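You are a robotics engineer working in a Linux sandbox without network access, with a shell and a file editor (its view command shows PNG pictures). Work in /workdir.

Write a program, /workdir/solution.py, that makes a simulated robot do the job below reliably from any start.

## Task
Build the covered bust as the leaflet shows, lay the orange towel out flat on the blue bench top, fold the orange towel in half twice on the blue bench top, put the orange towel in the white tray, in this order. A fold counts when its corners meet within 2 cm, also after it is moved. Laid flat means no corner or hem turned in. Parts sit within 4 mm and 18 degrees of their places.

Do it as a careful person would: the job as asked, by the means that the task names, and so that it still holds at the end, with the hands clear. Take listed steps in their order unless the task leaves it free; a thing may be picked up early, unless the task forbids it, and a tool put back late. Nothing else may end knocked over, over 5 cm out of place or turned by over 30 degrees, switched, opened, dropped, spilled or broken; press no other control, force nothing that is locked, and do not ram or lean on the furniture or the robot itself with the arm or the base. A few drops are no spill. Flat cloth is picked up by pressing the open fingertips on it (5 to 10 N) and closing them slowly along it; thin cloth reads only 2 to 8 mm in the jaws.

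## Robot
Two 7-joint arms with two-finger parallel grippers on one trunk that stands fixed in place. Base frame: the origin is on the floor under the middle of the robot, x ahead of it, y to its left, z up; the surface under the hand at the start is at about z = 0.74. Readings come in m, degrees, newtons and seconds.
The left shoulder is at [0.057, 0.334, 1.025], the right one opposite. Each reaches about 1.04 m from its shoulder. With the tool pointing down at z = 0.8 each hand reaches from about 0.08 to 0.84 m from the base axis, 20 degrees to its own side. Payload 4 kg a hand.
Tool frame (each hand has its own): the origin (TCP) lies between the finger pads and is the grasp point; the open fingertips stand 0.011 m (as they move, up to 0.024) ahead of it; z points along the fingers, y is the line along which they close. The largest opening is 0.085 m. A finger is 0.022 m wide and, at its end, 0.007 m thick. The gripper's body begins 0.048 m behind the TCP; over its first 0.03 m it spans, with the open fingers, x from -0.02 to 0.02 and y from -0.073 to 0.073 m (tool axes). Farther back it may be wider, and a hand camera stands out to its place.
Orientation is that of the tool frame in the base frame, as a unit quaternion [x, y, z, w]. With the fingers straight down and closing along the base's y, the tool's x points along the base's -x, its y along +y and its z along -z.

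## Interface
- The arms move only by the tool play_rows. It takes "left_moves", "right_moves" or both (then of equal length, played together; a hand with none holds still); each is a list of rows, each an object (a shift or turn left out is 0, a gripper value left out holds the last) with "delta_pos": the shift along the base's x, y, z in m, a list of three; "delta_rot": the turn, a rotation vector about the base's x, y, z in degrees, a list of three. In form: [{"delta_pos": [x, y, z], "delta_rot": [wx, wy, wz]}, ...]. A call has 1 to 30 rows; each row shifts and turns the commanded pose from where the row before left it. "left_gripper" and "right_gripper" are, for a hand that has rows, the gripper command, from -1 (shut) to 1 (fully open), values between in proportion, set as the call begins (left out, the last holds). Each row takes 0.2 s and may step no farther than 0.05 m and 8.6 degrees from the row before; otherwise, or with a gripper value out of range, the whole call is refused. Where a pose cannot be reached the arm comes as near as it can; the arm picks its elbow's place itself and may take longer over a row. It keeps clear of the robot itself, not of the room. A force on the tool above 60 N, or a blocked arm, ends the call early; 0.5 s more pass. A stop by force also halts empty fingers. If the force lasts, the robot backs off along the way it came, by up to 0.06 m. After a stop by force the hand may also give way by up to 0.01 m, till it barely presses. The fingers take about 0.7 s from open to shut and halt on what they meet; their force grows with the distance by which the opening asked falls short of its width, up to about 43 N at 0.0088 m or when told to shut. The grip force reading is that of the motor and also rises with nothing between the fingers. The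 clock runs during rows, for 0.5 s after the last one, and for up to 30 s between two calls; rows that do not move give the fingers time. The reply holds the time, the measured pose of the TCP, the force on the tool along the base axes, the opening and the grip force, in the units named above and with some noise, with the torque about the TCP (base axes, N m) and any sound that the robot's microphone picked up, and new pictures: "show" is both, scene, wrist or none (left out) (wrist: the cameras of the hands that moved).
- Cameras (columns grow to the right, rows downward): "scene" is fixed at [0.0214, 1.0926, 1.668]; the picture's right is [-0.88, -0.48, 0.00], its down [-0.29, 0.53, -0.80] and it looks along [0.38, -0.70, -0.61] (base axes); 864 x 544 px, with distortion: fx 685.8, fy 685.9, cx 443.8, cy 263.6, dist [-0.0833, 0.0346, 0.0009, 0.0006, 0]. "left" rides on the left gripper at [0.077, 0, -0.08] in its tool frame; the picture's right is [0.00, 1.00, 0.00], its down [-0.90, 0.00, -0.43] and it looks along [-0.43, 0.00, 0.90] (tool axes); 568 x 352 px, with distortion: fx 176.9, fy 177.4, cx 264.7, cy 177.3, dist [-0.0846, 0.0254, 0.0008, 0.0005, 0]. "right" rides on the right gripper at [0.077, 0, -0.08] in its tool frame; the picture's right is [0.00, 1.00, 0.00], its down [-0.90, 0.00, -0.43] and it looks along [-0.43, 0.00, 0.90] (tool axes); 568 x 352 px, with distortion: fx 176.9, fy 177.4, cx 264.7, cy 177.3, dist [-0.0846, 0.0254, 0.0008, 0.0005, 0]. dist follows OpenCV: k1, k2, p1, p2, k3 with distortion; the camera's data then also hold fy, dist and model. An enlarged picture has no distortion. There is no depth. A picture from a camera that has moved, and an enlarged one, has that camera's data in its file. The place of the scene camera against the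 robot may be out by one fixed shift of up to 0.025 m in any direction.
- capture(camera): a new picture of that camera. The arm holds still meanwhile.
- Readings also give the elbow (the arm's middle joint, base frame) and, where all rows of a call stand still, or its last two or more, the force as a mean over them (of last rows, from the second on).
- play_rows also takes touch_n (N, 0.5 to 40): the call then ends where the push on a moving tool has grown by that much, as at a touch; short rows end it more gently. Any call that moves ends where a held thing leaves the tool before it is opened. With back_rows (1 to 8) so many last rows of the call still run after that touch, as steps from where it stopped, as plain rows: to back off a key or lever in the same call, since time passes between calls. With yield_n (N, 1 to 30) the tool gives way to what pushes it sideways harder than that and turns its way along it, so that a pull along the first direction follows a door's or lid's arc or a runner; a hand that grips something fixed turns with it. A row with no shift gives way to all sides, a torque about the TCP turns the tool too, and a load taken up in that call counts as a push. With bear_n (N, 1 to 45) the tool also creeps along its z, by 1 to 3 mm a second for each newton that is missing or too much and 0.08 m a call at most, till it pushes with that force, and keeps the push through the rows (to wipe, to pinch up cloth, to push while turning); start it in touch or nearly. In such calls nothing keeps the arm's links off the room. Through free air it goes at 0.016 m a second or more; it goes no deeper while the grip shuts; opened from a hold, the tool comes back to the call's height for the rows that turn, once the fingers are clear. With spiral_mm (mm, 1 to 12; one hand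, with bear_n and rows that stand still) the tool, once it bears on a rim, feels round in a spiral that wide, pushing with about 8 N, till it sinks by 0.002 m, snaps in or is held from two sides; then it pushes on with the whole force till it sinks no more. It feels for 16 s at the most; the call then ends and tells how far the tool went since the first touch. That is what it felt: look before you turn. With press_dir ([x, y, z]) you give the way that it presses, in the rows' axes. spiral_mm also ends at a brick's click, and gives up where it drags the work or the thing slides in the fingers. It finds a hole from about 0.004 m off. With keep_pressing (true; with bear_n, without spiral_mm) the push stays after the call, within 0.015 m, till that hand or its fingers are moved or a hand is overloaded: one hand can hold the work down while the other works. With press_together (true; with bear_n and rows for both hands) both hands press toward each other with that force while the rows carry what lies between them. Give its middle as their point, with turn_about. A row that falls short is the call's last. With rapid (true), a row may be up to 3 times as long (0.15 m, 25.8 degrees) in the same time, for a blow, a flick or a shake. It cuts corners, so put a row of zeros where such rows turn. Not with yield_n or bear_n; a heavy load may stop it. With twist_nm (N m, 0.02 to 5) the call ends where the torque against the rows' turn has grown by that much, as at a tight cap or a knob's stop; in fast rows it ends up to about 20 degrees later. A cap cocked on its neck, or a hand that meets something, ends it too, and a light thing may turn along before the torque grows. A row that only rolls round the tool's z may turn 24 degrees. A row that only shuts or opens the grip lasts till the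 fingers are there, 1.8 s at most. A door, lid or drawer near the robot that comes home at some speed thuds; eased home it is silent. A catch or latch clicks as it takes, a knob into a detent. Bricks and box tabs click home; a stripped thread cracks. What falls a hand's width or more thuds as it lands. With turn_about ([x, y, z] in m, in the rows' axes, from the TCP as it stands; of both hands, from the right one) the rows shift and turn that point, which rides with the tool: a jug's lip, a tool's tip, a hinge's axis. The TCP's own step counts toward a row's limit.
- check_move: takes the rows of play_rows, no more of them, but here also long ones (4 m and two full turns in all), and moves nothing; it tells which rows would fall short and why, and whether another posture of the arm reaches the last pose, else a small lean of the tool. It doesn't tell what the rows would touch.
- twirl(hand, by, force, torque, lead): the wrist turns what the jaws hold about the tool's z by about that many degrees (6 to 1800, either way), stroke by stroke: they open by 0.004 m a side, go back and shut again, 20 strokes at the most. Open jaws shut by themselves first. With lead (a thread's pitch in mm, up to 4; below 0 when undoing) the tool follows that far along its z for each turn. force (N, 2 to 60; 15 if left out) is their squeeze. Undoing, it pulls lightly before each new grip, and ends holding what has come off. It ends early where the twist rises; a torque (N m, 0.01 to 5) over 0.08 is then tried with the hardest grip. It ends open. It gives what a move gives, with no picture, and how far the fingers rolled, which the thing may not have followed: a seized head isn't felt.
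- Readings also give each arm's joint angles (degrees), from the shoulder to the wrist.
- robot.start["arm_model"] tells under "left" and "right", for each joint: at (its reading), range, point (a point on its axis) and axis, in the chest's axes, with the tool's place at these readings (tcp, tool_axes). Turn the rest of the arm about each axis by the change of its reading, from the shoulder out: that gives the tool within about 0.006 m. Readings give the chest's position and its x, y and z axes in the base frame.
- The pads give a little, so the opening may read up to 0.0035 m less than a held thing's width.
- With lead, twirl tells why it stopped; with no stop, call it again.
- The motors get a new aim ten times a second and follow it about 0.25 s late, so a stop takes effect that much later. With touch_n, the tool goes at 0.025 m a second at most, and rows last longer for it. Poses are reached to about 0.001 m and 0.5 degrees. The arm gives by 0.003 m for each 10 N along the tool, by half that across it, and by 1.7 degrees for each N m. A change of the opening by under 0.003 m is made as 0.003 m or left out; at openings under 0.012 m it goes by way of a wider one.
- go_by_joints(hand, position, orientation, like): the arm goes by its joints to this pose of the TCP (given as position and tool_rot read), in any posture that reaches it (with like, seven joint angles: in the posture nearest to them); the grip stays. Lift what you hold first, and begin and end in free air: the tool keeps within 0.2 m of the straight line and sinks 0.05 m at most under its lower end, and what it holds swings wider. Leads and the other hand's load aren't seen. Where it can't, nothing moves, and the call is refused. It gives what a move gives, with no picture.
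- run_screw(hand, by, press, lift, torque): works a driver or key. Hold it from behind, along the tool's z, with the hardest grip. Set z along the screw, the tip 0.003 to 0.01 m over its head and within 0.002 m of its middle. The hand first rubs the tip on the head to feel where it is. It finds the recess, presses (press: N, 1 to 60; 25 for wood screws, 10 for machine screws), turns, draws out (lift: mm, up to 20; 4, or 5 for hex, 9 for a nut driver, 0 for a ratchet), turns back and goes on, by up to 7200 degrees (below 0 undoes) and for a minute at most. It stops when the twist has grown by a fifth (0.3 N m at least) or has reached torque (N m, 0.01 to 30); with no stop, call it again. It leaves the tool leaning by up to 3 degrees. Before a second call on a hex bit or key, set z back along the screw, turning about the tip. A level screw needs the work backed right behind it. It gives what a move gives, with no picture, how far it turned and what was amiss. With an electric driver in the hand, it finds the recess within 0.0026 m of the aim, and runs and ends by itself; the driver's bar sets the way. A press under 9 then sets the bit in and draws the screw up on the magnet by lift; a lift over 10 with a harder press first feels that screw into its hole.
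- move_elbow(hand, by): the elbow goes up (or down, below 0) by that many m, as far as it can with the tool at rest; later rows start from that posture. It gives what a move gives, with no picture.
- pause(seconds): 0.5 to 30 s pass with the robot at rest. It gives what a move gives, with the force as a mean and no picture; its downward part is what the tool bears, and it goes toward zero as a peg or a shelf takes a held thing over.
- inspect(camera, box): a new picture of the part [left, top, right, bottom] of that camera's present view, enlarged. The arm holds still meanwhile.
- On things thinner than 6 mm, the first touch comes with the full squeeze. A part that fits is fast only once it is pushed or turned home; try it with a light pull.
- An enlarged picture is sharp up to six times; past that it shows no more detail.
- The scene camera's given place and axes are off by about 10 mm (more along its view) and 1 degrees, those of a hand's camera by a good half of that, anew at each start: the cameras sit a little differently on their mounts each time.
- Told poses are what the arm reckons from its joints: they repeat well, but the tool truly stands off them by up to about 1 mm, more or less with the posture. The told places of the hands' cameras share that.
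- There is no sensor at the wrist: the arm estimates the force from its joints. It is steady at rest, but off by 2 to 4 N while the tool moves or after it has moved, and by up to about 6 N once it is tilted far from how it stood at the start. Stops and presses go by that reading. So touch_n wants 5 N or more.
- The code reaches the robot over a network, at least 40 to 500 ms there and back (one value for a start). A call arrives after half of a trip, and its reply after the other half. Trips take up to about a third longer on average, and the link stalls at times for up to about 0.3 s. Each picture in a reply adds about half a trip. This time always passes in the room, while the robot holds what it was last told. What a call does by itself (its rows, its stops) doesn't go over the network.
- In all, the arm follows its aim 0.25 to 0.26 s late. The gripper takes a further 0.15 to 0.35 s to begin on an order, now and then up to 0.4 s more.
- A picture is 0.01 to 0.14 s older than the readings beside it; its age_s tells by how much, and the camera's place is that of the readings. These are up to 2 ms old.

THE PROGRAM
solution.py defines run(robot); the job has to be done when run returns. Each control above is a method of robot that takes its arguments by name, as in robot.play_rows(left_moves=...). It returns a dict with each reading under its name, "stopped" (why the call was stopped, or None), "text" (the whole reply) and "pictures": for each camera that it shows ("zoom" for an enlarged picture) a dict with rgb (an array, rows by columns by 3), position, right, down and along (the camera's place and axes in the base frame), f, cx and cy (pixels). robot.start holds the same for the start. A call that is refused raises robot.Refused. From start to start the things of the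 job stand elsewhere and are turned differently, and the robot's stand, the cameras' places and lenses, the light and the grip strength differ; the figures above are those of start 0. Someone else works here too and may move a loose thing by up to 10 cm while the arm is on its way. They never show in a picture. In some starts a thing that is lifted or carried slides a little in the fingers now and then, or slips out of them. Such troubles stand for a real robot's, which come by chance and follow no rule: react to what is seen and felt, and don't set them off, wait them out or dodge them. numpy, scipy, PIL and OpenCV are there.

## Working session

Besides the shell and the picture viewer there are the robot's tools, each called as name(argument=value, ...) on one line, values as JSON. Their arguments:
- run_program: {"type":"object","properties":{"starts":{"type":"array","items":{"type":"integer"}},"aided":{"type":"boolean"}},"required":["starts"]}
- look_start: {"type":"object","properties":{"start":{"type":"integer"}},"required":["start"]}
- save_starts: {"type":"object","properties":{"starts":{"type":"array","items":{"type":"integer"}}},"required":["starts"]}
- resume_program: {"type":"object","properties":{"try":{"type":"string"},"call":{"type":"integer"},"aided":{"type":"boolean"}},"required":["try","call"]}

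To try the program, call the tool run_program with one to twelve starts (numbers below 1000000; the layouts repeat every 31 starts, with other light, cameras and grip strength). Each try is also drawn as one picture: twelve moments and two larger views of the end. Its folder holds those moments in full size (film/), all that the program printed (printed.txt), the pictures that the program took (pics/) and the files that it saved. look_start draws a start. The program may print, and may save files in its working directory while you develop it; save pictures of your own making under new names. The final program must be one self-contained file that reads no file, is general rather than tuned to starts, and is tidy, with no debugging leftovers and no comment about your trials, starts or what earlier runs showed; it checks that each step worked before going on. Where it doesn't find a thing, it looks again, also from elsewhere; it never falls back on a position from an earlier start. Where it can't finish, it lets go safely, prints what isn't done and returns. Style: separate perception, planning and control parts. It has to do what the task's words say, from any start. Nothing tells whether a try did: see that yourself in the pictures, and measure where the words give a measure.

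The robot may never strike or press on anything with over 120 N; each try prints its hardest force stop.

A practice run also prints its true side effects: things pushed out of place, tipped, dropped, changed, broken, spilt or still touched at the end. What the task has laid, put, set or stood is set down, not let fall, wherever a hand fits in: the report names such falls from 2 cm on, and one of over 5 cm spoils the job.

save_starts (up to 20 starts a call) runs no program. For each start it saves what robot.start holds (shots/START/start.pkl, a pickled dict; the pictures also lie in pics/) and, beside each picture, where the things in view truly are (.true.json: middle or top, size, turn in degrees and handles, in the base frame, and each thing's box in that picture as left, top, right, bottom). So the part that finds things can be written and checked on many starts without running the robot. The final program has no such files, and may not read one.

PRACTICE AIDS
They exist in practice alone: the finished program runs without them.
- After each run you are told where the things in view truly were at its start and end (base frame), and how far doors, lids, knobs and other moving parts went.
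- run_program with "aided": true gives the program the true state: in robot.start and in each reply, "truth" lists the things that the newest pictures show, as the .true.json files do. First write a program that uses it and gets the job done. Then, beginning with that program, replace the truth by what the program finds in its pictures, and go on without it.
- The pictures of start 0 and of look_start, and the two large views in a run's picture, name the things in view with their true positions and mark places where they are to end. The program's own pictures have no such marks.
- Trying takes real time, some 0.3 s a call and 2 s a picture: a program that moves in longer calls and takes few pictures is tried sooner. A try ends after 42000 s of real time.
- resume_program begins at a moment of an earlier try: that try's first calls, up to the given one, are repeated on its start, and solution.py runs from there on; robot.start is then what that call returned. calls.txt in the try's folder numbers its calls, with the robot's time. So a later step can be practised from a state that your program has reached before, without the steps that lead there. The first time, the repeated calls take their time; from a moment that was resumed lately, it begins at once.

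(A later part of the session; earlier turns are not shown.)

```bash
cd /workdir; cat src/00_head.py src/45_cloth_plan.py
```

```text
"""Build the covered dog bust, spread and fold the orange towel, and put it in the white tray.

The file has four parts:
  perception  turns the hand cameras' pictures into places and shapes,
  planning    chooses grasps and paths from those,
  control     moves the arms and reads them,
  job         runs the steps in their order and checks each of them.
Lengths are in metres and angles in degrees, in the robot's base frame.
"""
from collections import namedtuple
from functools import cached_property
from itertools import combinations, islice, product

import cv2
import numpy as np
from scipy.ndimage import maximum_filter1d
from scipy.optimize import least_squares
from scipy.spatial import ConvexHull, cKDTree
from scipy.spatial.transform import Rotation

BENCH_Z = 0.74
SIDE = {"left": 1, "right": -1}
UP = np.array([0.0, 0.0, 1.0])


class Trouble(Exception):
    """A step that cannot be finished."""


def wrap(angle, period=360.0):
    return (angle + period / 2) % period - period / 2


def heading(vector):
    return float(np.degrees(np.arctan2(vector[1], vector[0])))


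def direction(angle):
    return np.array([np.cos(np.radians(angle)), np.sin(np.radians(angle))])


def turned(points, angle):
    """Points (x, y or x, y, z) turned about the vertical."""
    points = np.array(points, float)
    c, s = direction(angle)
    points[..., :2] = points[..., :2] @ np.array([[c, s], [-s, c]])
    return points


def unit(vector):
    return vector / max(np.linalg.norm(vector), 1e-9)


def at_height(xy, height):
    """The point that lies so high over the bench."""
    return np.array([xy[0], xy[1], BENCH_Z + height])


def tool_rotation(attitude):
    """Attitude is (yaw, lean to x, lean to y); all zero has the fingers down, closing along y."""
    yaw, lean_x, lean_y = attitude
    return (Rotation.from_rotvec([lean_y, -lean_x, 0], degrees=True)
            * Rotation.from_euler("z", yaw, degrees=True) * Rotation.from_quat([0, 1, 0, 0]))


def tool_attitude(rotation, near_yaw):
    x, y, z = rotation.apply(UP)
    lean = np.degrees(np.arctan2(np.hypot(x, y), -z)) * unit(np.array([x, y]))
    yaw = heading((Rotation.from_rotvec([-lean[1], lean[0], 0], degrees=True) * rotation).apply([-1, 0, 0]))
    return np.array([near_yaw + wrap(yaw - near_yaw), *lean])

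# ======================================================================================
# Planning: pinches of the towel and the paths that lay it
# ======================================================================================

PINCH_OPENING = 0.038
PINCH_DEPTH = 0.035
PINCH_INSET = 0.013
HEM_MARGIN = 0.05
STROKE = 0.045
SHUT_FINGERTIP = 0.0238
LEANS = [np.zeros(2)] + [lean * direction(angle) for lean in range(6, 37, 6) for angle in range(0, 360, 30)]
# spot: where the fingers meet; inward: from the edge into the cloth, where only the outer finger is to move, else zero
Pinch = namedtuple("Pinch", "spot inward opening", defaults=(np.zeros(2), PINCH_OPENING))
# front: the x of the bench's front edge; middle: the y about which the towel is laid; columns: what stands round it
Site = namedtuple("Site", "front middle columns")


def find_site(front, columns):
    """The strip of the bench, from its front edge on, that has room for the open towel and suits both arms best.

    Tall things are given a wider berth than low ones.
    """
    beside = columns[columns[:, 0] - columns[:, 2] < front + TOWEL_WIDTH + 0.02]
    middles = np.arange(-0.3, 0.2, 0.005)
    gaps = np.abs(middles[:, None] - beside[:, 1]) - beside[:, 2] - TOWEL_LENGTH / 2 - 0.2 * (beside[:, 3] - BENCH_Z)
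    middle = middles[np.argmax(np.minimum(gaps.min(axis=1, initial=1.0), 0.04) - 0.1 * np.abs(middles))]
    return Site(front, middle, columns + np.outer(columns[:, 3] > BENCH_Z + 0.1, [0, 0, 0.008, 0.008]))


def fingertips_at(spot, attitude, height=0.0):
    """The waypoint that puts the lowest edge of the fingertips at that spot and height."""
    along = tool_rotation(attitude).apply(UP)
    return at_height(spot, height + 0.011 * np.linalg.norm(along[:2])) - along * SHUT_FINGERTIP, attitude


def raised(waypoint, by):
    return waypoint[0] + by * UP, waypoint[1]


def shifted(waypoint, by):
    return waypoint[0] + np.r_[by, 0], waypoint[1]


def hand_over(hand, spot, height, yaw, site, lean=(0.0, 0.0)):
    """The waypoint with the fingertips there, leaned further if a tall neighbour or the arm's length asks for it."""
    azimuth = heading(spot - SHOULDER[hand][:2])
    yaw = azimuth + SIDE[hand] * np.clip(SIDE[hand] * (yaw - azimuth), 20, 305)
    tall = site.columns[site.columns[:, 3] > BENCH_Z + 0.1]
    options = []
    for extra in LEANS:
        attitude = leaned_to_reach(hand, *fingertips_at(spot, np.r_[yaw, lean + extra], height))[1]
        waypoint = fingertips_at(spot, attitude, height)
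        lacking = max(0.012 - clearance(waypoint, hand_balls(PINCH_OPENING), tall), 0)
        options.append((lacking + 0.0002 * np.linalg.norm(attitude[1:] - lean), waypoint))
        if min(cost for cost, _ in options) <= 0.0002 * np.linalg.norm(extra) or len(options) == 1 and not lacking:
            break
    return min(options, key=lambda option: option[0])[1]


def workable(paths, site, opening=PINCH_OPENING, gap=0.004):
    """Whether the paths {hand: waypoints} are within reach and clear of the things round the site."""
    return all(all(reachable(hand, *waypoint) for waypoint in path)
               and all(clearance(waypoint, hand_balls(opening), site.columns) > gap
                       for leg in zip(path, path[1:]) for waypoint in between(*leg, 4))
               for hand, path in paths.items())


def open_fingers(pinch, waypoint):
    """Where the hand comes down for the pinch that ends at the waypoint."""
    return shifted(waypoint, -pinch.inward * pinch.opening / 2)


def approaches(holds):
    """Paths from high above down to where the open fingers are about to touch; holds are {hand: (pinch, waypoint)}."""
    return {hand: [leaned_to_reach(hand, *raised(open_fingers(*hold), by)) for by in (0.24, 0.11, 0.04, 0.007)]
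            for hand, hold in holds.items()}


def pinch_waypoints(hand, pinch, site):
    """The ways (cost, waypoint) in which the hand can make the pinch with both fingertips level."""
    for turn, pitch in product((90, -90), range(-40, 41, 8)):
        yaw = heading(pinch.inward) + turn
        waypoint = fingertips_at(pinch.spot, unwound(hand, at_height(pinch.spot, 0), np.r_[yaw, pitch * direction(yaw)]))
        start = open_fingers(pinch, waypoint)
        if workable({hand: [start, raised(start, 0.05), raised(waypoint, 0.002)]}, site):
            yield abs(pitch) / 8, waypoint


def corner_pinch(corner, hem=None):
    """A pinch across the corner's tip, or else square to that one of its hems."""
    if hem is None:
        inward = unit(corner.hems.sum(axis=0))
        return Pinch(corner.tip + (PINCH_DEPTH + 0.008) * inward, inward)
    along, other = corner.hems[hem], corner.hems[1 - hem]
    inward = unit(other - (other @ along) * along)
    return Pinch(corner.tip + PINCH_INSET * along + PINCH_DEPTH * other, inward)


def on_the_bench(pinch, site):
    return min(pinch.spot[0], pinch.spot[0] - pinch.opening * pinch.inward[0]) > site.front + 0.007


def hem_pinches(cloth):
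    """Pairs of pinches (worth, pinches, short) on what may be one hem: at both its corners, or at one and farther along."""
    for one, two in combinations(cloth.corners, 2):
        length, line = np.linalg.norm(two.tip - one.tip), unit(two.tip - one.tip)
        hems = np.argmax(one.hems @ line), np.argmin(two.hems @ line)
        askew = np.degrees(np.arccos(np.clip([one.hems[hems[0]] @ line, -two.hems[hems[1]] @ line], -1, 1)))
        short = hems[0] == one.striped, hems[1] == two.striped
        full = TOWEL_WIDTH if short[0] else TOWEL_LENGTH
        worth = (np.sqrt(one.score * two.score) * np.exp(-(askew @ askew) / 50 ** 2)
                 * np.interp(length / full, [0.5, 0.7, 0.9, 1.04, 1.1], [0, 0.6, 1, 1, 0])
                 * (0.1 if short[0] != short[1] else 0.7 if short[0] else 1) * (1 if hems[0] != hems[1] else 0.5))
        yield worth, [corner_pinch(one, hems[0]), corner_pinch(two, hems[1])], any(short)
    for corner, hem in product(cloth.corners, (0, 1)):
        points = cloth.hem_from(corner, hem)
        length = np.linalg.norm(points[-1] - corner.tip)
        if length > 0.14:
            first = corner_pinch(corner, hem)
            inward = turned(unit(points[-1] - points[-6]), 90)
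            inward *= np.sign(inward @ first.inward)
            worth = corner.score * np.interp(length, [0.14, 0.25], [0.28, 0.38])
            yield worth, [first, Pinch(points[-3] + PINCH_DEPTH * inward, inward)], hem == corner.striped


def long_side_pinches(cloth):
    """Pairs of pinches (worth, pinches, short) at the ends of the near and the far side of a towel that lies open."""
    for side, inward in ((0, cloth.box.axes[0]), (2, -cloth.box.axes[0])):
        gaps, points = cloth.shortfall(side), np.linspace(*cloth.box.corners[side:side + 2], 25)
        ends = np.argmin(gaps[:3] + [0, 0.007, 0.014]), 24 - np.argmin(gaps[:-4:-1] + [0, 0.007, 0.014])
        along = unit(points[-1] - points[0])
        tips = [cloth.outline[np.linalg.norm(cloth.outline - points[end], axis=1).argmin()] for end in ends]
        yield (1 - 8 * (gaps[0] + gaps[-1]),
               [Pinch(tip + way * PINCH_INSET * along + PINCH_DEPTH * inward, inward) for tip, way in zip(tips, (1, -1))], False)


def gap_between(waypoints):
    """The least gap between the two hands."""
    balls = hand_balls(PINCH_OPENING)
    left, right = (position + tool_rotation(attitude).apply(balls[:, :3]) for position, attitude in waypoints)
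    return (np.linalg.norm(left[:, None] - right, axis=2) - balls[:, 3] - balls[:, 3:]).min()


def hoisting_paths(holds, site):
    """Paths that take two pinches up and side by side, with the pads facing the robot."""
    left, right = (holds[hand][0].spot for hand in SIDE)
    span, swing = np.linalg.norm(left - right), wrap(90 - heading(left - right))
    start, end = (left + right) / 2, np.array([site.front + 0.1, site.middle])
    paths = {hand: [] for hand in SIDE}
    for (hand, side), share in product(SIDE.items(), np.linspace(0, 1, 5)):
        pinch, (_, attitude) = holds[hand]
        turn = swing + wrap(-heading(pinch.inward) - swing, 180)
        spot = start + share * (end - start) + side * span / 2 * direction(90 - (1 - share) * swing)
        paths[hand].append(hand_over(hand, spot, 0.08 + 0.24 * share, attitude[0] + share * turn, site, (1 - share) * attitude[1:]))
    return paths


def two_hand_holds(pinches, site):
    """Holds of two pinches and the hoisting paths on from them, the handiest first."""
    options = []
    for order in (pinches, pinches[::-1]):
        crossing = abs(wrap(heading(order[0].spot - order[1].spot) - 90))
        for ways in product(*(pinch_waypoints(hand, pinch, site) for hand, pinch in zip(SIDE, order))):
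            gap = gap_between([waypoint for _, waypoint in ways])
            if crossing < 115 and gap > 0.012:
                holds = {hand: (pinch, waypoint) for hand, pinch, (_, waypoint) in zip(SIDE, order, ways)}
                options.append((sum(cost for cost, _ in ways) + crossing / 30 - 50 * min(gap, 0.06), holds))
    for _, holds in sorted(options, key=lambda option: option[0]):
        paths = hoisting_paths(holds, site)
        if workable(paths, site) and min(map(gap_between, zip(*paths.values()))) > 0.012:
            yield holds, paths


def paths_across_front(site, span, yaws, course, skew=0.0):
    """Paths of the two hands side by side through a course of (distance from the front edge, height)."""
    return {hand: [hand_over(hand, [site.front + ahead, site.middle] + side * span / 2 * direction(90 + skew),
                             height, yaws[hand] + skew, site) for ahead, height in course] for hand, side in SIDE.items()}


def forward_paths(site, span, yaws):
    """Paths that lay a hanging sheet by drawing it up over the bench's front edge."""
    beyond = site.columns[np.abs(site.columns[:, 1] - site.middle) < span / 2 + 0.02]
    end = min(HEM_MARGIN + TOWEL_WIDTH - PINCH_DEPTH, beyond[:, 0].min(initial=2.0) - site.front - 0.04)
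    for back, aside in product((0, 0.015), (0, 0.015, 0.03)):
        course = [(-0.045, 0.28), (-0.045, 0.09), (0.035, 0.04), (0.14, 0.03), (end - back - 0.03, 0.02), (end - back, 0.005)]
        paths = paths_across_front(site._replace(middle=site.middle - aside), span, yaws, course)
        if workable(paths, site):
            break
    return paths


def sideways_paths(site, span, yaws, inward):
    """Paths (and their way along y) that swing a hanging sheet round and lay it across the bench, the best first."""
    x = site.front + HEM_MARGIN + PINCH_INSET + max(span, 0.2) / 2
    course = [(0.5, -0.08, 0.37), (0.9, -0.17, 0.37), (1, -0.18, 0.33), (1, -0.11, 0.27), (1, 0, 0.16), (1, 0.12, 0.03), (1, 0.165, 0.005)]
    options = sorted(product((90, -90, 65, -65), (1, -1), (15, 30, 40)),
                     key=lambda option: option[2] - abs(option[0]) + option[1] * (20 * turned(inward, option[0])[1] - 3))
    for swing, way, lean in options:
        paths = {hand: [hand_over(hand, [x, site.middle + way * ahead] + side * span / 2 * direction(90 + share * swing),
                                  height, yaws[hand] + share * swing, site, (0, -side * share * lean))
                        for share, ahead, height in course] for hand, side in SIDE.items()}
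        if workable(paths, site):
            yield paths, way


def trailing_path(hand, start, middle, site):
    """The path that hangs the towel from one pinch and then lays it across the bench toward the hand's own side."""
    yaw, x = SIDE[hand] * 180, site.front + 0.14
    end = site.middle + (0.27 if hand == "left" else -0.16)
    above = [(middle + start[0][:2]) / 2, (middle + [x, site.middle]) / 2]
    return [raised(start, 0.1), hand_over(hand, above[0], 0.22, (2 * start[1][0] + yaw) / 3, site),
            hand_over(hand, above[1], 0.4, (start[1][0] + 2 * yaw) / 3, site),
            *(hand_over(hand, np.array([x, end - SIDE[hand] * back]), height, yaw, site)
              for back, height in ((0.43, 0.45), (0.42, 0.4), (0.35, 0.32), (0.2, 0.16), (0.07, 0.03), (0, 0.005)))]


def lone_pinches(cloth):
    """Pinches (worth, pinch) by which to hang the towel from one hand; those at its own corners are worth most."""
    for corner in cloth.corners:
        yield corner.score, corner_pinch(corner)
    for point in cloth.outline[::40]:
        inward = unit(cloth.middle - point)
        yield np.linalg.norm(cloth.middle - point) - 0.3, Pinch(point + PINCH_DEPTH * inward, inward)


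def one_hand_holds(pinches, site):
    """Holds of one hand for those pinches, the best first."""
    options = []
    for (worth, pinch), hand in product(pinches, SIDE):
        for cost, waypoint in pinch_waypoints(hand, pinch, site):
            trails = SIDE[hand] * turned(pinch.inward, SIDE[hand] * 180 - waypoint[1][0])[1] < 0
            options.append((cost - 10 * worth - 2 * trails, {hand: (pinch, waypoint)}))
    return [holds for _, holds in sorted(options, key=lambda option: option[0])]


def smoothing_drag(cloth, site, suspect, tried):
    """A drag of the open towel away from its worst side, which unrolls what is turned under there; or None.

    Returns that side and, for each hand, the waypoint at which it presses and its shift. The suspect side goes first.
    """
    corners, axes, sides = cloth.box
    lacking = np.maximum([TOWEL_WIDTH, TOWEL_LENGTH] - sides, 0)
    missing = {side: cloth.shortfall(side).max() + lacking[side % 2] for side in {0, 1, 2, 3} - tried}
    for side in sorted(missing, key=lambda side: 0.003 * (side % 2) - 0.008 * (side == suspect) - missing[side]):
        way, leading = axes[side % 2] * (1 if side < 2 else -1), corners[[side - 2, side - 1]]
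        aims = dict(zip(SIDE, leading[np.argsort(-leading[:, 1])]))
        if side % 2:
            aims = {"left" if way[1] > 0 else "right": leading.mean(axis=0)}
        for length in np.arange(np.clip(2 * missing[side], 0.035, 0.07), 0.02, -0.01) if missing[side] > 0.008 else ():
            drags = {}
            for hand, aim in aims.items():
                aim = aim + [max(site.front + 0.017 - aim[0] - length * way[0], 0), 0]
                waypoint = hand_over(hand, cloth.nearest_inside(aim, 0.014), 0, SIDE[hand] * 90, site)
                drags[hand] = waypoint, length * way + 0.004 * SIDE[hand] * axes[1]
            if workable({hand: [start, shifted(start, by)] for hand, (start, by) in drags.items()}, site, 0.012, 0.008):
                return side, drags
    return None


# ======================================================================================
# Planning: the folds and the way into the tray
# ======================================================================================
# Several layers are taken together by their faces, with a nearly level hand, where they overhang the bench's edge.

OVERHANG = 0.024  # more than this droops
EDGE_OPENING = 0.06
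LEVEL_Y = -0.063  # where the right hand can point straight ahead, with its wrist between the shoulder and the mast
TWO_LAYERS, FOUR_LAYERS = 0.0019, 0.0036  # the least that they read in the jaws
# spot: of the fingertips; bearing: where the fingers point; roll: of the hand about that; lean: from the vertical
Slant = namedtuple("Slant", "spot bearing roll lean")


def pad_at(slant, height, opening=0.0):
    """The right hand's waypoint that has the tip of its lower finger at that height.

    The hand is steeper where its wrist would come near the mast or the shoulder, and pitched forward where the arm is too short.
    """
    reach = np.interp(opening, [0, 0.02, 0.04, 0.06, 0.085], [SHUT_FINGERTIP, 0.0232, 0.0215, 0.018, 0.011])
    lean, pitch = slant.lean, 0
    for _ in range(40):
        attitude = np.r_[slant.bearing + slant.roll, lean * direction(slant.bearing) + [pitch, 0]]
        _, across, along = tool_rotation(attitude).as_matrix().T
        position = at_height(slant.spot, height) - reach * along + np.sign(across[2]) * across * opening / 2
        wrist = shoulder_to_wrist("right", position, attitude)
        lean -= np.linalg.norm((SHOULDER["right"] + wrist)[:2] - MAST) < 0.105 or np.linalg.norm(wrist) < 0.262
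        pitch += np.linalg.norm(wrist) > 0.7
    return position, attitude


def backed_off(slant, by):
    return slant._replace(spot=slant.spot - by * direction(slant.bearing))


def edge_approach(slant):
    """The open right hand's path from above, down in front of the overhanging cloth and in under it."""
    upright = at_height([slant.spot[0] + 0.04, -0.12], 0.25), np.array([-90.0, 0, 0])
    return [upright] + [pad_at(slant._replace(spot=slant.spot - [back, 0]), height, EDGE_OPENING)
                        for back, height in ((0.02, 0.14), (0.035, 0.012), (0.018, -0.022), (-0.002, -0.022))]


def folding_site(site, tray):
    """The site moved left, to where the level right hand is clear of its own shoulder and of the tray."""
    return site._replace(middle=max(0.04, -1.0 if tray is None else tray[1] + 0.35))


def first_fold(cloth, site):
    """The holds at the ends of the towel's middle line, and the paths that hang both halves and draw them onto the bench.

    They end askew, with only the near left corner beyond the bench's edge.
    """
    corners, _ = cloth.quadrilateral
    ends = {"left": corners[[0, 3]].mean(axis=0), "right": corners[[1, 2]].mean(axis=0)}
    along, inset, skew = unit(ends["left"] - ends["right"]), 0.017, 7
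    span, yaws = np.linalg.norm(ends["left"] - ends["right"]) - 2 * inset, {hand: 90 * side for hand, side in SIDE.items()}
    hang = paths_across_front(site, span, yaws, [(-0.045, 0.16), (-0.045, 0.05), (0.02, 0.025)])
    lay = paths_across_front(site, span, yaws, [(0.111 - OVERHANG, 0.02), (0.136 - OVERHANG, 0.008)], skew)
    holds, paths = {}, {}
    for hand, side in SIDE.items():
        spot = ends[hand] - side * inset * along + 0.002 * turned(along, 90)  # the upper half lies inside the bend
        holds[hand] = Pinch(spot, opening=0.04), hand_over(hand, spot, 0, heading(along) - 90 + yaws[hand], site)
        paths[hand] = [raised(holds[hand][1], 0.16), *hang[hand], *lay[hand]]
    return holds, paths


def second_fold(strip, held, site):
    """The right hand's slants at the start and end of the turn of the strip's left half, and both hands' paths.

    The left hand is at the held waypoint, on the first crease; the right takes the open corner. Each turns half round.
    """
    left_end, right_end = strip.tips[:2]
    along = unit(left_end - right_end)
    ahead = turned(along, -90)

    def mirrored(spot):
        return spot - (2 * spot - left_end - right_end) @ along * along

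    start = Slant(np.array([site.front - 0.013, left_end[1] - 0.011]), 30, 90, 72)
    end = Slant(mirrored(start.spot) - 0.004 * along + 0.002 * ahead, 2 * heading(ahead) - start.bearing, -90, 75)
    crease = held[0][:2] + SHUT_FINGERTIP * tool_rotation(held[1]).apply(UP)[:2]
    paths = {hand: [] for hand in SIDE}
    # share of the way, share of the turn, height, and how far the left hand leans toward its camera
    for share, turn, height, pitch in ((0.08, 0.12, 0.031, 5), (0.25, 0.32, 0.074, 15), (0.45, 0.5, 0.09, 23), (0.6, 0.65, 0.068, 25),
                                       (0.75, 0.79, 0.045, 25), (0.92, 0.95, 0.02, 14), (1, 1, 0.01, 8)):
        slant = Slant(*(first + share * (last - first) for first, last in zip(start, end)))
        paths["right"].append(pad_at(slant._replace(roll=90 - 180 * turn), height + 0.003))
        spot = crease + share * (mirrored(crease) - crease) - (0.002 * share + 0.005 * np.sin(np.pi * share)) * ahead
        yaw = held[1][0] + 178 * turn
        paths["left"].append(hand_over("left", spot, height + 0.006, yaw, site, pitch * direction(yaw)))
    return start, end, paths


def slide_to(packet, goal, turn, site):
    """The right hand's press on the middle of the folded towel, and its shift and turn from there."""
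    middle = packet.box.corners.mean(axis=0)
    return hand_over("right", middle, -0.002, -90 - turn, site), goal - middle, turn


def slide_to_edge(packet, crease, site):
    """The next slide toward having the folded towel's second crease overhang the bench's edge; None if it does.

    The towel is turned well inside the edge.
    """
    middle, turn = packet.box.corners.mean(axis=0), wrap(180 - heading(packet.axis_near(crease)))
    if 0.02 < site.front - packet.nearest_x(middle[1]) < 0.04 and abs(middle[1] - LEVEL_Y) < 0.015 and abs(turn) < 10:
        return None
    ahead = 0.13 if abs(turn) > 12 else TOWEL_LENGTH / 4 - OVERHANG - 0.004
    return slide_to(packet, np.array([site.front + ahead, LEVEL_Y]), turn, site)


def stowing(packet, tray, site):
    """The right hand's slant where it takes the folded towel by its crease, and its path from there into the tray.

    The towel is hung up, let down in front of the bench, and drawn up over its edge and the tray's near rim.
    """
    start = Slant(np.array([site.front - 0.011, packet.tips[:2, 1].mean()]), heading(packet.box.axes[0]), -90, 72)
    end, edge = Slant(tray[:2], tray[2], -90, 0), (site.front - tray[0]) / direction(tray[2])[0]
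    rise = [pad_at(start._replace(spot=start.spot + [ahead, 0], lean=lean), height)
            for ahead, lean, height in ((0.008, 55, 0.06), (0.03, 25, 0.14), (0.01, 0, 0.215))]
    lay = [pad_at(backed_off(end, -ahead), height) for ahead, height in
           ((edge - 0.05, 0.215), (edge - 0.045, 0.085), (-0.08, 0.07), (0.03, 0.03), (0.06, 0.011))]
    return start, rise + lay
```

```bash
cd /workdir; cat src/30_cloth.py src/50_control.py src/55_work.py src/80_run.py
```

```text
# ======================================================================================
# Perception: the towel
# ======================================================================================

TOWEL_WIDTH, TOWEL_LENGTH = 0.274, 0.375  # the stripes run beside the short hems
STRIPES = np.repeat(np.float32([0, 1, 0, 1, 0]), [12, 18, 13, 18, 12])  # their lightness, each half millimetre across
STRIPES_INSET = 0.0415  # from the hem to the middle of the pair
# hems: the directions of the two edges that leave the tip; striped: which of them has the stripes beside it;
# score: how much it looks like one of the towel's own corners rather than the end of a fold
Corner = namedtuple("Corner", "tip hems striped score")
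Box = namedtuple("Box", "corners axes sides")  # corners: near left, near right, far right, far left


class Cloth:
    """The towel's outline and stripes, as a view from above shows them."""

    def __init__(self, view, near, height=0.002):
        self.view, self.height = view, height
        self.grid = grid = Grid(near[:2] - 0.35, near[:2] + 0.35, 0.001)
        orange, stripes = (grid.draw(view, view.shows(material, 1), height) for material in ("cloth", "stripe"))
        body = cv2.morphologyEx(orange, cv2.MORPH_OPEN, grid.disc(0.008))
        orange &= cv2.dilate(cv2.morphologyEx(body, cv2.MORPH_CLOSE, grid.disc(0.045)), grid.disc(0.01))
        banded = orange | stripes & cv2.morphologyEx(orange, cv2.MORPH_CLOSE, grid.disc(0.09))
        patches = contours_of(cv2.medianBlur(cv2.morphologyEx(banded, cv2.MORPH_CLOSE, disc(5)), 3))
        patch = max(patches, key=cv2.contourArea, default=np.zeros((1, 1, 2), np.int32))
        self.mask = cv2.fillPoly(np.zeros_like(orange), [patch], 1)
        self.stripes = self.mask & stripes
        self.outline = grid.outline(patch)
        self.area = self.mask.sum() * grid.cell ** 2
        self.middle = grid.spots(self.mask).mean(axis=0)
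        in_sight = cv2.erode(grid.draw(view, np.ones(view.rgb.shape[:2], np.uint8), height), disc(9), borderValue=0)
        self.whole = bool(grid.sample(in_sight, self.outline).all())

    def edge(self, index, way, start, end):
        """The outline's points between those distances from one of its points, going that way round."""
        points = self.outline[(index + way * np.arange(int(2 * end / self.grid.cell))) % len(self.outline)]
        far = np.maximum.accumulate(np.linalg.norm(points - points[0], axis=1))
        return points[(far >= min(start, far[-1])) & (far <= end)]

    @cached_property
    def corners(self):
        """The points of the outline, the likest to one of the towel's own corners first."""
        ahead, behind = (np.roll(self.outline, steps, axis=0) for steps in (-18, 18))
        bulge = np.linalg.norm((ahead + behind) / 2 - self.outline, axis=1) * self.grid.sample(self.mask, (ahead + behind) / 2)
        peaks = np.nonzero((bulge > 0.007) & (bulge == maximum_filter1d(bulge, 31, mode="wrap")))[0]
        peaks = peaks[np.diff(peaks, prepend=-9) > 8]
        return sorted(map(self.corner_at, peaks), key=lambda corner: -corner.score)

    def corner_at(self, index):
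        tip = self.outline[index]
        edges = [self.edge(index, way, 0.004, 0.026) for way in (1, -1)]
        hems = np.array([unit(edge[len(edge) // 2:].mean(axis=0) - edge[:len(edge) // 2 + 1].mean(axis=0)) for edge in edges])
        bend = np.degrees(np.arccos(np.clip(hems[0] @ hems[1], -1, 1)))
        blunt = 0.0
        if 30 < bend < 150:
            reach = np.linalg.solve(np.c_[hems[0], -hems[1]], edges[1].mean(axis=0) - edges[0].mean(axis=0))[0]
            blunt = np.linalg.norm(edges[0].mean(axis=0) + reach * hems[0] - tip)

        def striped(along, inside):
            spots = np.array(list(product(np.linspace(*along, 12), np.linspace(*inside, 12))))
            return [self.grid.sample(self.stripes, tip + spots @ order).mean() for order in (hems, hems[::-1])]

        crossing = striped((0.022, 0.05), (0.004, 0.022))
        score = (np.exp(-((bend - 90) / 35) ** 2 - (blunt / 0.008) ** 2) * min(max(crossing) / 0.35 + 0.05, 1)
                 * (1 - min(crossing)) ** 2 * (1 - striped((0.002, 0.018), (0.002, 0.018))[0]) ** 4)
        return Corner(tip, hems, int(np.argmin(crossing)), float(score))

    def hem_from(self, corner, hem):
        """The outline from the corner on for as long as it runs smoothly, and so still is that hem."""
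        index = np.linalg.norm(self.outline - corner.tip, axis=1).argmin()
        points = self.edge(index, 1 - 2 * hem, 0, TOWEL_WIDTH)[::6]
        ways = np.array([heading(b - a) for a, b in zip(points, points[3:])]) - heading(corner.hems[hem])
        kinks = (np.abs(wrap(ways[3:] - ways[:-3])) > 28) | (np.abs(wrap(ways[3:])) > 45)
        return points[:np.argmax(np.r_[kinks, True]) + 4]

    @cached_property
    def box(self):
        """The least rectangle round the outline, with its axes (about along x and y) and its sides along them."""
        middle, _, angle = cv2.minAreaRect(self.outline.astype(np.float32))
        axes = turned(np.eye(2), wrap(angle, 90))
        sides = np.ptp(self.outline @ axes.T, axis=0)
        return Box(middle + np.array([[-1, 1], [-1, -1], [1, -1], [1, 1]]) * sides / 2 @ axes, axes, sides)

    def shortfall(self, side):
        """How far the outline stays inside that side of its box (near, right, far, left), along the side."""
        return cKDTree(self.outline).query(np.linspace(*self.box.corners[[side, (side + 1) % 4]], 25))[0]

    @cached_property
    def tips(self):
        """The points of the outline that are nearest to the corners of its box."""
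        return self.outline[cKDTree(self.outline).query(self.box.corners)[1]]

    def nearest_x(self, y):
        """How near to the robot the outline comes at that y."""
        return self.outline[np.abs(self.outline[:, 1] - y) < 0.008, 0].min(initial=1.0)

    def nearest_inside(self, spot, inset):
        """The point nearest to the spot that lies so far inside the outline."""
        spots = self.grid.spots(cv2.distanceTransform(self.mask, cv2.DIST_L2, 5) * self.grid.cell >= inset)
        return spots[np.linalg.norm(spots - spot, axis=1).argmin()]

    @cached_property
    def quadrilateral(self):
        """The four corners in which the outline's straightened sides meet, and how far the outline is off them."""
        corners = self.box.corners
        for _ in range(3):
            gaps = np.array([distance_to_segment(self.outline, a, b) for a, b in zip(corners, np.roll(corners, -1, axis=0))])
            sides = [self.outline[gaps.argmin(axis=0) == side].astype(np.float32) for side in range(4)]
            if min(map(len, sides)) < 20:
                return corners, np.inf
            lines = [cv2.fitLine(side, cv2.DIST_L1, 0, 1e-4, 1e-4).reshape(2, 2) for side in sides]
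            corners = np.array([a[1] + a[0] * np.linalg.lstsq(np.c_[a[0], -b[0]], b[1] - a[1], rcond=None)[0][0]
                                for a, b in zip(lines[-1:] + lines[:-1], lines)])
        return corners, max(gaps.min(axis=0).max(), cKDTree(self.outline).query(corners)[0].max())

    def lies_flat(self):
        """Whether the outline is the whole towel's rectangle, with its long side across the bench."""
        corners, off = self.quadrilateral
        sides = np.linalg.norm(corners - np.roll(corners, 1, axis=0), axis=1)
        return self.whole and off < 0.008 and np.abs(sides - [TOWEL_WIDTH, TOWEL_LENGTH] * 2).max() < 0.008

    def lies_open(self):
        """Whether the towel lies across the bench with no more than a hem or a corner turned in."""
        return self.area > 0.84 * TOWEL_WIDTH * TOWEL_LENGTH and np.abs(self.box.sides - [TOWEL_WIDTH, TOWEL_LENGTH]).max() < 0.05

    def axis_near(self, way):
        return max(np.r_[self.box.axes, -self.box.axes], key=lambda axis: axis @ way)

    def overhang(self, end, side):
        """How far the lower layers stand out from the top layer's corner, toward that striped end and that open side.

        The top layer's stripes run to its corner; where they step aside, they are those of a lower layer.
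        """
        axes = np.array([self.axis_near(end), self.axis_near(side)])
        outline = (self.outline - self.middle) @ axes.T
        along, across = outline[:, 0].max() + np.arange(-0.1, 0, 0.0005), np.arange(0, 0.1, 0.001)
        green = self.view.sample(self.middle + np.dstack(np.meshgrid(along, across)) @ axes, self.height)[..., 1]
        match = cv2.matchTemplate(green, STRIPES[None], cv2.TM_CCOEFF)
        course, strength = along[match.argmax(axis=1) + len(STRIPES) // 2], match.max(axis=1)
        steps = np.abs(course[4:] - course[:-4]) > 0.0022
        last = np.argmax(np.r_[steps | (strength[2:-2] < 0.5 * strength[0]), True]) + 2
        corner = np.array([course[max(last - 5, 0)] + STRIPES_INSET, across[last]])
        return outline[(outline > corner - 0.07).all(axis=1)].max(axis=0, initial=0) - corner

    def span(self, way, aside):
        """How far the outline reaches along that way, on the line that runs so far to the left of its middle."""
        along, across = ((self.outline - self.middle) @ np.c_[way, turned(way, 90)]).T
        along = along[np.abs(across - aside) < 0.018]
        return np.ptp(along) if len(along) else 0.0

    def lies_halved(self):
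        """Whether the towel lies across the bench, doubled toward the robot, with the upper corners on the lower ones."""
        ahead, left = self.box.axes
        return (self.whole and abs(self.span(left, 0.04) - TOWEL_LENGTH - 0.003) < 0.011
                and all(abs(self.span(ahead, aside) - TOWEL_WIDTH / 2) < 0.01 for aside in (-0.13, 0, 0.06))
                and all(self.overhang(end, -ahead).max() < 0.008 for end in (left, -left)))

    def lies_quartered(self, creases):
        """Whether the towel lies folded twice, with its creases on those two sides and its four corners together."""
        side, end = (-self.axis_near(way) for way in creases)
        toward_end = np.sign(turned(side, 90) @ end)
        return (self.whole and all(abs(self.span(end, aside) - TOWEL_LENGTH / 2) < 0.009 for aside in (-0.04, 0.04))
                and -0.011 < self.span(side, 0.065 * toward_end) - TOWEL_WIDTH / 2 < 0.006
                and abs(self.span(side, -0.06 * toward_end) - TOWEL_WIDTH / 2) < 0.018
                and self.overhang(end, side).max() < 0.0105)

    def still_at(self, view, spot):
        """Whether a later view shows the towel round that spot as this one did."""
        spots = spot + np.array(list(product(np.linspace(-0.035, 0.035, 15), repeat=2)))
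        orange, bare = (self.grid.sample(self.grid.draw(view, mask, 0.004), spots)
                        for mask in (view.shows("cloth"), view.shows("bench") & (view.tone[..., 2] > -0.6)))
        changed = np.where(self.grid.sample(self.mask, spots), bare, orange)
        return changed.mean() < 0.2


def distance_to_segment(points, start, end):
    shares = np.clip((points - start) @ (end - start) / max((end - start) @ (end - start), 1e-12), 0, 1)
    return np.linalg.norm(points - start - shares[:, None] * (end - start), axis=1)



# ======================================================================================
# Control
# ======================================================================================

FULL_OPENING = 0.085
HOME = {hand: (np.array([0.38, side * 0.33, 1.09]), np.array([side * 90.0, 0, 0])) for hand, side in SIDE.items()}
DOWN = [0, 0, -1]
EASY_POSTURE = [0, 10, 0, 95, 0, 75, 75]


def gripper_command(opening):
    return float(np.clip(2 * opening / FULL_OPENING - 1, -1, 1))


class Arms:
    """Moves the two hands along waypoints (position, attitude) and keeps their latest readings."""

    def __init__(self, robot):
        self.robot = robot
        self.reading = robot.start
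        self.lens = {hand: robot.start["pictures"][hand] for hand in SIDE}
        self.mount = {hand: np.zeros(6) for hand in SIDE}
        self.bench_tone = {hand: np.zeros(3) for hand in SIDE}
        self.yaw = {hand: heading(self.position(hand) - SHOULDER[hand])
                    + side * (165 - self.reading[hand + "_joint angles"][6]) for hand, side in SIDE.items()}

    def position(self, hand):
        return np.array(self.reading[hand + "_position"])

    def rotation(self, hand):
        return Rotation.from_quat(self.reading[hand + "_tool_rot"])

    def attitude(self, hand):
        return tool_attitude(self.rotation(hand), self.yaw[hand])

    def waypoint(self, hand):
        return self.position(hand), self.attitude(hand)

    def width(self, hand):
        return self.reading[hand + "_width"]

    def force(self, hand):
        return np.array(self.reading[hand + "_force"])

    def _rows(self, paths, step, turn):
        """Rows that take the hands through their waypoints together, and where they end."""
        now = {hand: self.waypoint(hand) for hand in paths}
        rows = {hand: [] for hand in paths}
        for waypoints in zip(*paths.values()):
            goal = {hand: (now[hand][0] if position is None else np.array(position, float),
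                           now[hand][1] if attitude is None else np.r_[attitude, 0.0, 0.0][:3])
                    for hand, (position, attitude) in zip(paths, waypoints)}
            count = max(1, *(int(np.ceil(max(np.linalg.norm(goal[hand][0] - now[hand][0]) / step,
                                             np.linalg.norm(goal[hand][1] - now[hand][1]) / turn)))
                             for hand in paths))
            for hand in paths:
                attitudes = np.linspace(now[hand][1], goal[hand][1], count + 1)
                for before, after in zip(attitudes, attitudes[1:]):
                    change = tool_rotation(after) * tool_rotation(before).inv()
                    rows[hand].append({"delta_pos": ((goal[hand][0] - now[hand][0]) / count).tolist(),
                                       "delta_rot": change.as_rotvec(degrees=True).tolist()})
            now = goal
        return rows, now

    def follow(self, paths, step=0.045, turn=8.0, opening=None, rest=0, **options):
        """Play paths {hand: waypoints}; None in a waypoint keeps that part. True if all got to their ends."""
        rows, ends = self._rows(paths, step, turn)
        for hand in paths:
            rows[hand] += [{"delta_pos": [0, 0, 0]}] * rest
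            if opening is not None:
                options[hand + "_gripper"] = gripper_command(opening)
        chunk = 20 if any(abs(ends[hand][1][0] - self.yaw[hand]) > 150 for hand in paths) else 30
        for first in range(0, len(rows[hand]), chunk):
            moves = {hand + "_moves": rows[hand][first:first + chunk] for hand in paths}
            self.reading = self.robot.play_rows(**moves, **options)
            for hand in paths:
                self.yaw[hand] = self.attitude(hand)[0]
            if self.reading["stopped"]:
                return False
            if "out of reach" in self.reading["text"]:
                break
        return all(np.linalg.norm(self.position(hand) - position) < 0.012
                   and np.linalg.norm(self.attitude(hand) - attitude) < 5 for hand, (position, attitude) in ends.items())

    def go(self, hand, position=None, attitude=None, **options):
        return self.follow({hand: [(position, attitude)]}, **options)

    def shift(self, hand, by, **options):
        return self.go(hand, self.position(hand) + by, **options)

    def grip(self, hands, opening, rest=1, **options):
        """Set the opening with the hands at rest."""
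        for hand in hands:
            options[hand + "_moves"] = [{"delta_pos": [0, 0, 0]}] * rest
            options[hand + "_gripper"] = gripper_command(opening)
        self.reading = self.robot.play_rows(**options)

    def pinch(self, pinches):
        """Press the open fingertips down and gather the cloth for the pinches {hand: pinch}, which are of one kind."""
        opening, press, steps = next(iter(pinches.values())).opening, 7, 4
        self.grip(pinches, opening, rest=5, bear_n=press, press_dir=DOWN)
        for step in range(1, steps + 1):
            orders = {hand + "_gripper": gripper_command(opening * (1 - step / steps)) for hand in pinches}
            for hand, pinch in pinches.items():
                orders[hand + "_moves"] = [{"delta_pos": [*(pinch.inward * opening / 2 / steps).tolist(), 0]}, {"delta_pos": [0, 0, 0]}]
            self.reading = self.robot.play_rows(**orders, bear_n=press, press_dir=DOWN)

    def unpinch(self, hands, opening):
        """Open the fingers with a light press, which spreads again what they had gathered."""
        for share in np.linspace(0, 1, 4):
            self.grip(hands, share * opening, rest=2 + (share == 0), bear_n=4, press_dir=DOWN)
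        self.follow({hand: [raised(self.waypoint(hand), 0.07)] for hand in hands}, step=0.015)

    def drag(self, slides, opening, press):
        """Press the fingertips on the cloth, slide it by {hand: (shift, turn)}, and rise."""
        self.grip(slides, opening, rest=4, bear_n=press, press_dir=DOWN)
        rows = int(np.clip(max(max(abs(turn) / 4, np.linalg.norm(shift) / 0.01) for shift, turn in slides.values()), 10, 30))
        orders = {hand + "_moves": [{"delta_pos": [*(shift / rows).tolist(), 0], "delta_rot": [0, 0, turn / rows]}] * rows
                  for hand, (shift, turn) in slides.items()}
        self.reading = self.robot.play_rows(**orders, bear_n=press, press_dir=DOWN)
        self.follow({hand: [raised(self.waypoint(hand), 0.05)] for hand in slides}, step=0.02)

    def tension(self):
        """Twice the pull of what the hands hold between them."""
        return (self.force("right") - self.force("left")) @ unit(self.position("left") - self.position("right"))

    def can_follow(self, paths):
        rows, _ = self._rows(paths, 0.2, 40)
        try:
            text = self.robot.check_move(**{hand + "_moves": rows[hand] for hand in paths})["text"]
        except self.robot.Refused:
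            return False
        return "short" not in text

    def set_down(self):
        """Lower whatever the hands hold until it bears on something, and open them."""
        hands = [hand for hand in SIDE if self.width(hand) > 0.0008 and self.reading[hand + "_finger_force"] > 10]
        if hands:
            self.follow({hand: [(at_height(self.position(hand), 0.03), None)] for hand in hands}, step=0.005, touch_n=7)
            self.grip(hands, FULL_OPENING, rest=4)

    def make_way(self, paths):
        """Take the hand that has no path up and aside, well away from the other one's."""
        for hand in SIDE.keys() - paths.keys():
            side, (home, attitude) = SIDE[hand], HOME[hand]
            beyond = max(0, *(side * (position - home)[1] + 0.22 for path in paths.values() for position, _ in path))
            self.follow({hand: [raised(self.waypoint(hand), 0.06 * (self.position(hand)[2] < home[2] - 0.05)),
                                (home + min(beyond, 0.22) * np.array([-0.5, side, 0]), attitude)]})

    def go_home(self):
        """Raise both hands and draw them in, and undo any awkward posture of the arms."""
        self.follow({hand: [(np.r_[self.position(hand)[:2], max(self.position(hand)[2], 1.0)], None),
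                            (HOME[hand][0], [self.yaw[hand]])] for hand in SIDE})
        for hand, (position, attitude) in HOME.items():
            try:
                self.reading = self.robot.go_by_joints(hand=hand, position=position.tolist(), like=EASY_POSTURE,
                                                       orientation=tool_rotation(attitude).as_quat().tolist())
                self.yaw[hand] = attitude[0]
            except self.robot.Refused:
                self.go(hand, position, attitude)

    def look(self, hand, target, radius):
        """An enlarged view of the hand's camera that takes in that radius round the target."""
        lens, rotation = self.lens[hand], self.rotation(hand)
        local = (rotation.inv().apply(target - self.position(hand)) - CAMERA_PLACE) @ CAMERA_AXES
        flat = local[:2] / local[2]
        flat *= 1 + lens["dist"][0] * (flat @ flat) + lens["dist"][1] * (flat @ flat) ** 2
        size = np.array(lens["rgb"].shape[1::-1])
        half = np.clip(radius * lens["f"] / local[2], size[1] / 12, size[1] / 2)
        middle = np.clip(flat * lens["f"] + [lens["cx"], lens["cy"]], half, size - half)
        return self._enlarge(hand, np.r_[middle - half, middle + half])

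    def look_around(self, hand):
        """Four overlapping views that take in what the hand's camera sees clear of the fingers."""
        return [self._enlarge(hand, np.array([left, top, left + 216, top + 134]))
                for top in (0, 100) for left in (70, 244)]

    def _enlarge(self, hand, box):
        reply = self.robot.inspect(camera=hand, box=np.round(box).astype(int).tolist())
        return View(reply["pictures"]["zoom"], self.mount[hand], self.bench_tone[hand])


# ======================================================================================
# Job: knowing the bench and getting about it
# ======================================================================================

# yaw, lean forward, lean outward, and the spots that the left and the right camera look at
SURVEY = [(30, 0, 0, (0.58, 0.12), (0.58, -0.33)), (95, 12, 0, (0.60, 0.30), (0.60, -0.22)),
          (170, 20, 0, (0.60, 0.45), (0.60, -0.08)), (240, 10, 0, (0.58, 0.30), (0.58, -0.22)),
          (180, 15, 0, (0.58, 0.10), (0.58, -0.38)), (100, 12, 10, (0.62, 0.48), (0.58, -0.12))]


class Workplace:
    """What is known of the things on the bench, and the hands' ways round them."""

    def __init__(self, arms):
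        self.arms = arms
        self.plan = None
        self.poses = dict.fromkeys((STAND, *PARTS, COVER))
        self.built = []

    def survey(self, stations=SURVEY):
        """Look the bench over with both hands. The first look also calibrates their cameras."""
        arms, pictures = self.arms, {hand: [] for hand in SIDE}
        arms.go_home()
        for yaw, forward, outward, *spots in stations:
            arms.follow({hand: [viewpoint(at_height(spot, 0), [side * yaw, forward, side * outward], 0.38, 12)]
                         for (hand, side), spot in zip(SIDE.items(), spots)}, rest=1)
            for hand in SIDE:
                pictures[hand].append([view.picture for view in arms.look_around(hand)])
        arms.follow({hand: [HOME[hand]] for hand in SIDE})
        if self.plan is None:
            for hand in SIDE:
                arms.mount[hand] = fit_mount(pictures[hand])
                arms.bench_tone[hand] = find_bench_tone(sum(pictures[hand], []))
        views = [View(picture, arms.mount[hand], arms.bench_tone[hand])
                 for hand in SIDE for picture in sum(pictures[hand], [])]
        self.plan = BenchPlan(views)
        for thing, old in self.poses.items():
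            if thing is STAND and old is not None:
                found = find(views, thing)
                old[:2] = old[:2] if found is None else found[:2]
            elif thing not in self.built:
                self.poses[thing] = find(views, thing)
                debug('surveyed', thing, self.poses[thing])

    def obstacles(self, *but):
        columns = [self.plan.columns()]
        for thing, pose in self.poses.items():
            if thing in self.built and thing not in but:
                columns.append(columns_of(thing, *seat_pose(thing, self.poses[STAND])))
            elif thing not in but and pose is not None:
                columns.append(columns_of(thing, pose))
        return np.vstack(columns)

    def travel(self, hand, goal, held=None, load=np.zeros((0, 4)), **options):
        """Go to the waypoint over whatever stands in between, feeling the way down where room is scarce.

        The load is balls in the tool frame.
        """
        balls = np.vstack([hand_balls(max(self.arms.width(hand), options.get("opening", 0))), load])
        columns = self.obstacles(held)
        path = route(hand, self.arms.waypoint(hand), goal, balls, columns)
        if len(load) or min(clearance(waypoint, balls, columns) for waypoint in between(*path[-2:])) > 0.02:
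            return self.arms.follow({hand: path}, rest=1, **options)
        if not self.arms.follow({hand: path[:-1]}, **options):
            return False
        if not self.arms.go(hand, *goal, rest=1, touch_n=12):
            debug(f'travel short {goal} {self.arms.waypoint(hand)} {self.arms.reading[hand + "_joint angles"]}')
            self.arms.go(hand, *path[-2], step=0.02)
            return False
        return True

    def view_of(self, hand, spot, radius, height=0.3, aside=(0, 0)):
        """A view of the spot from that height and that far aside, or from as near there as the hand gets."""
        target = at_height(spot, 0.02)
        for extra in (0, 0.05, 0.1):
            goal = best_viewpoint(hand, target, np.r_[aside, height + extra], self.arms.yaw[hand], self.obstacles())
            if goal is not None:
                self.travel(hand, goal, opening=FULL_OPENING)
                break
        return self.arms.look(hand, target, radius)


# ======================================================================================
# Job: the whole of it
# ======================================================================================


def run(robot):
    arms = Arms(robot)
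    place = Workplace(arms)
    bust = Bust(place)
    to_do = ["build the covered bust", "lay the towel flat, fold it twice and put it in the tray"]
    try:
        place.survey()
        bust.build()
        to_do.pop(0)
        arms.go_home()
        Towel(place).fold_and_stow()
        to_do.pop(0)
        arms.go_home()
        if not bust.covered():
            to_do.append("keep the bust covered")
            raise Trouble("the cover no longer shows on the stand")
        print("The covered bust is built, and the folded towel lies in the tray.")
    except (Trouble, robot.Refused) as trouble:
        print(f"Not done: {'; '.join(to_do)} ({trouble}).")
        arms.set_down()
    arms.go_home()
```

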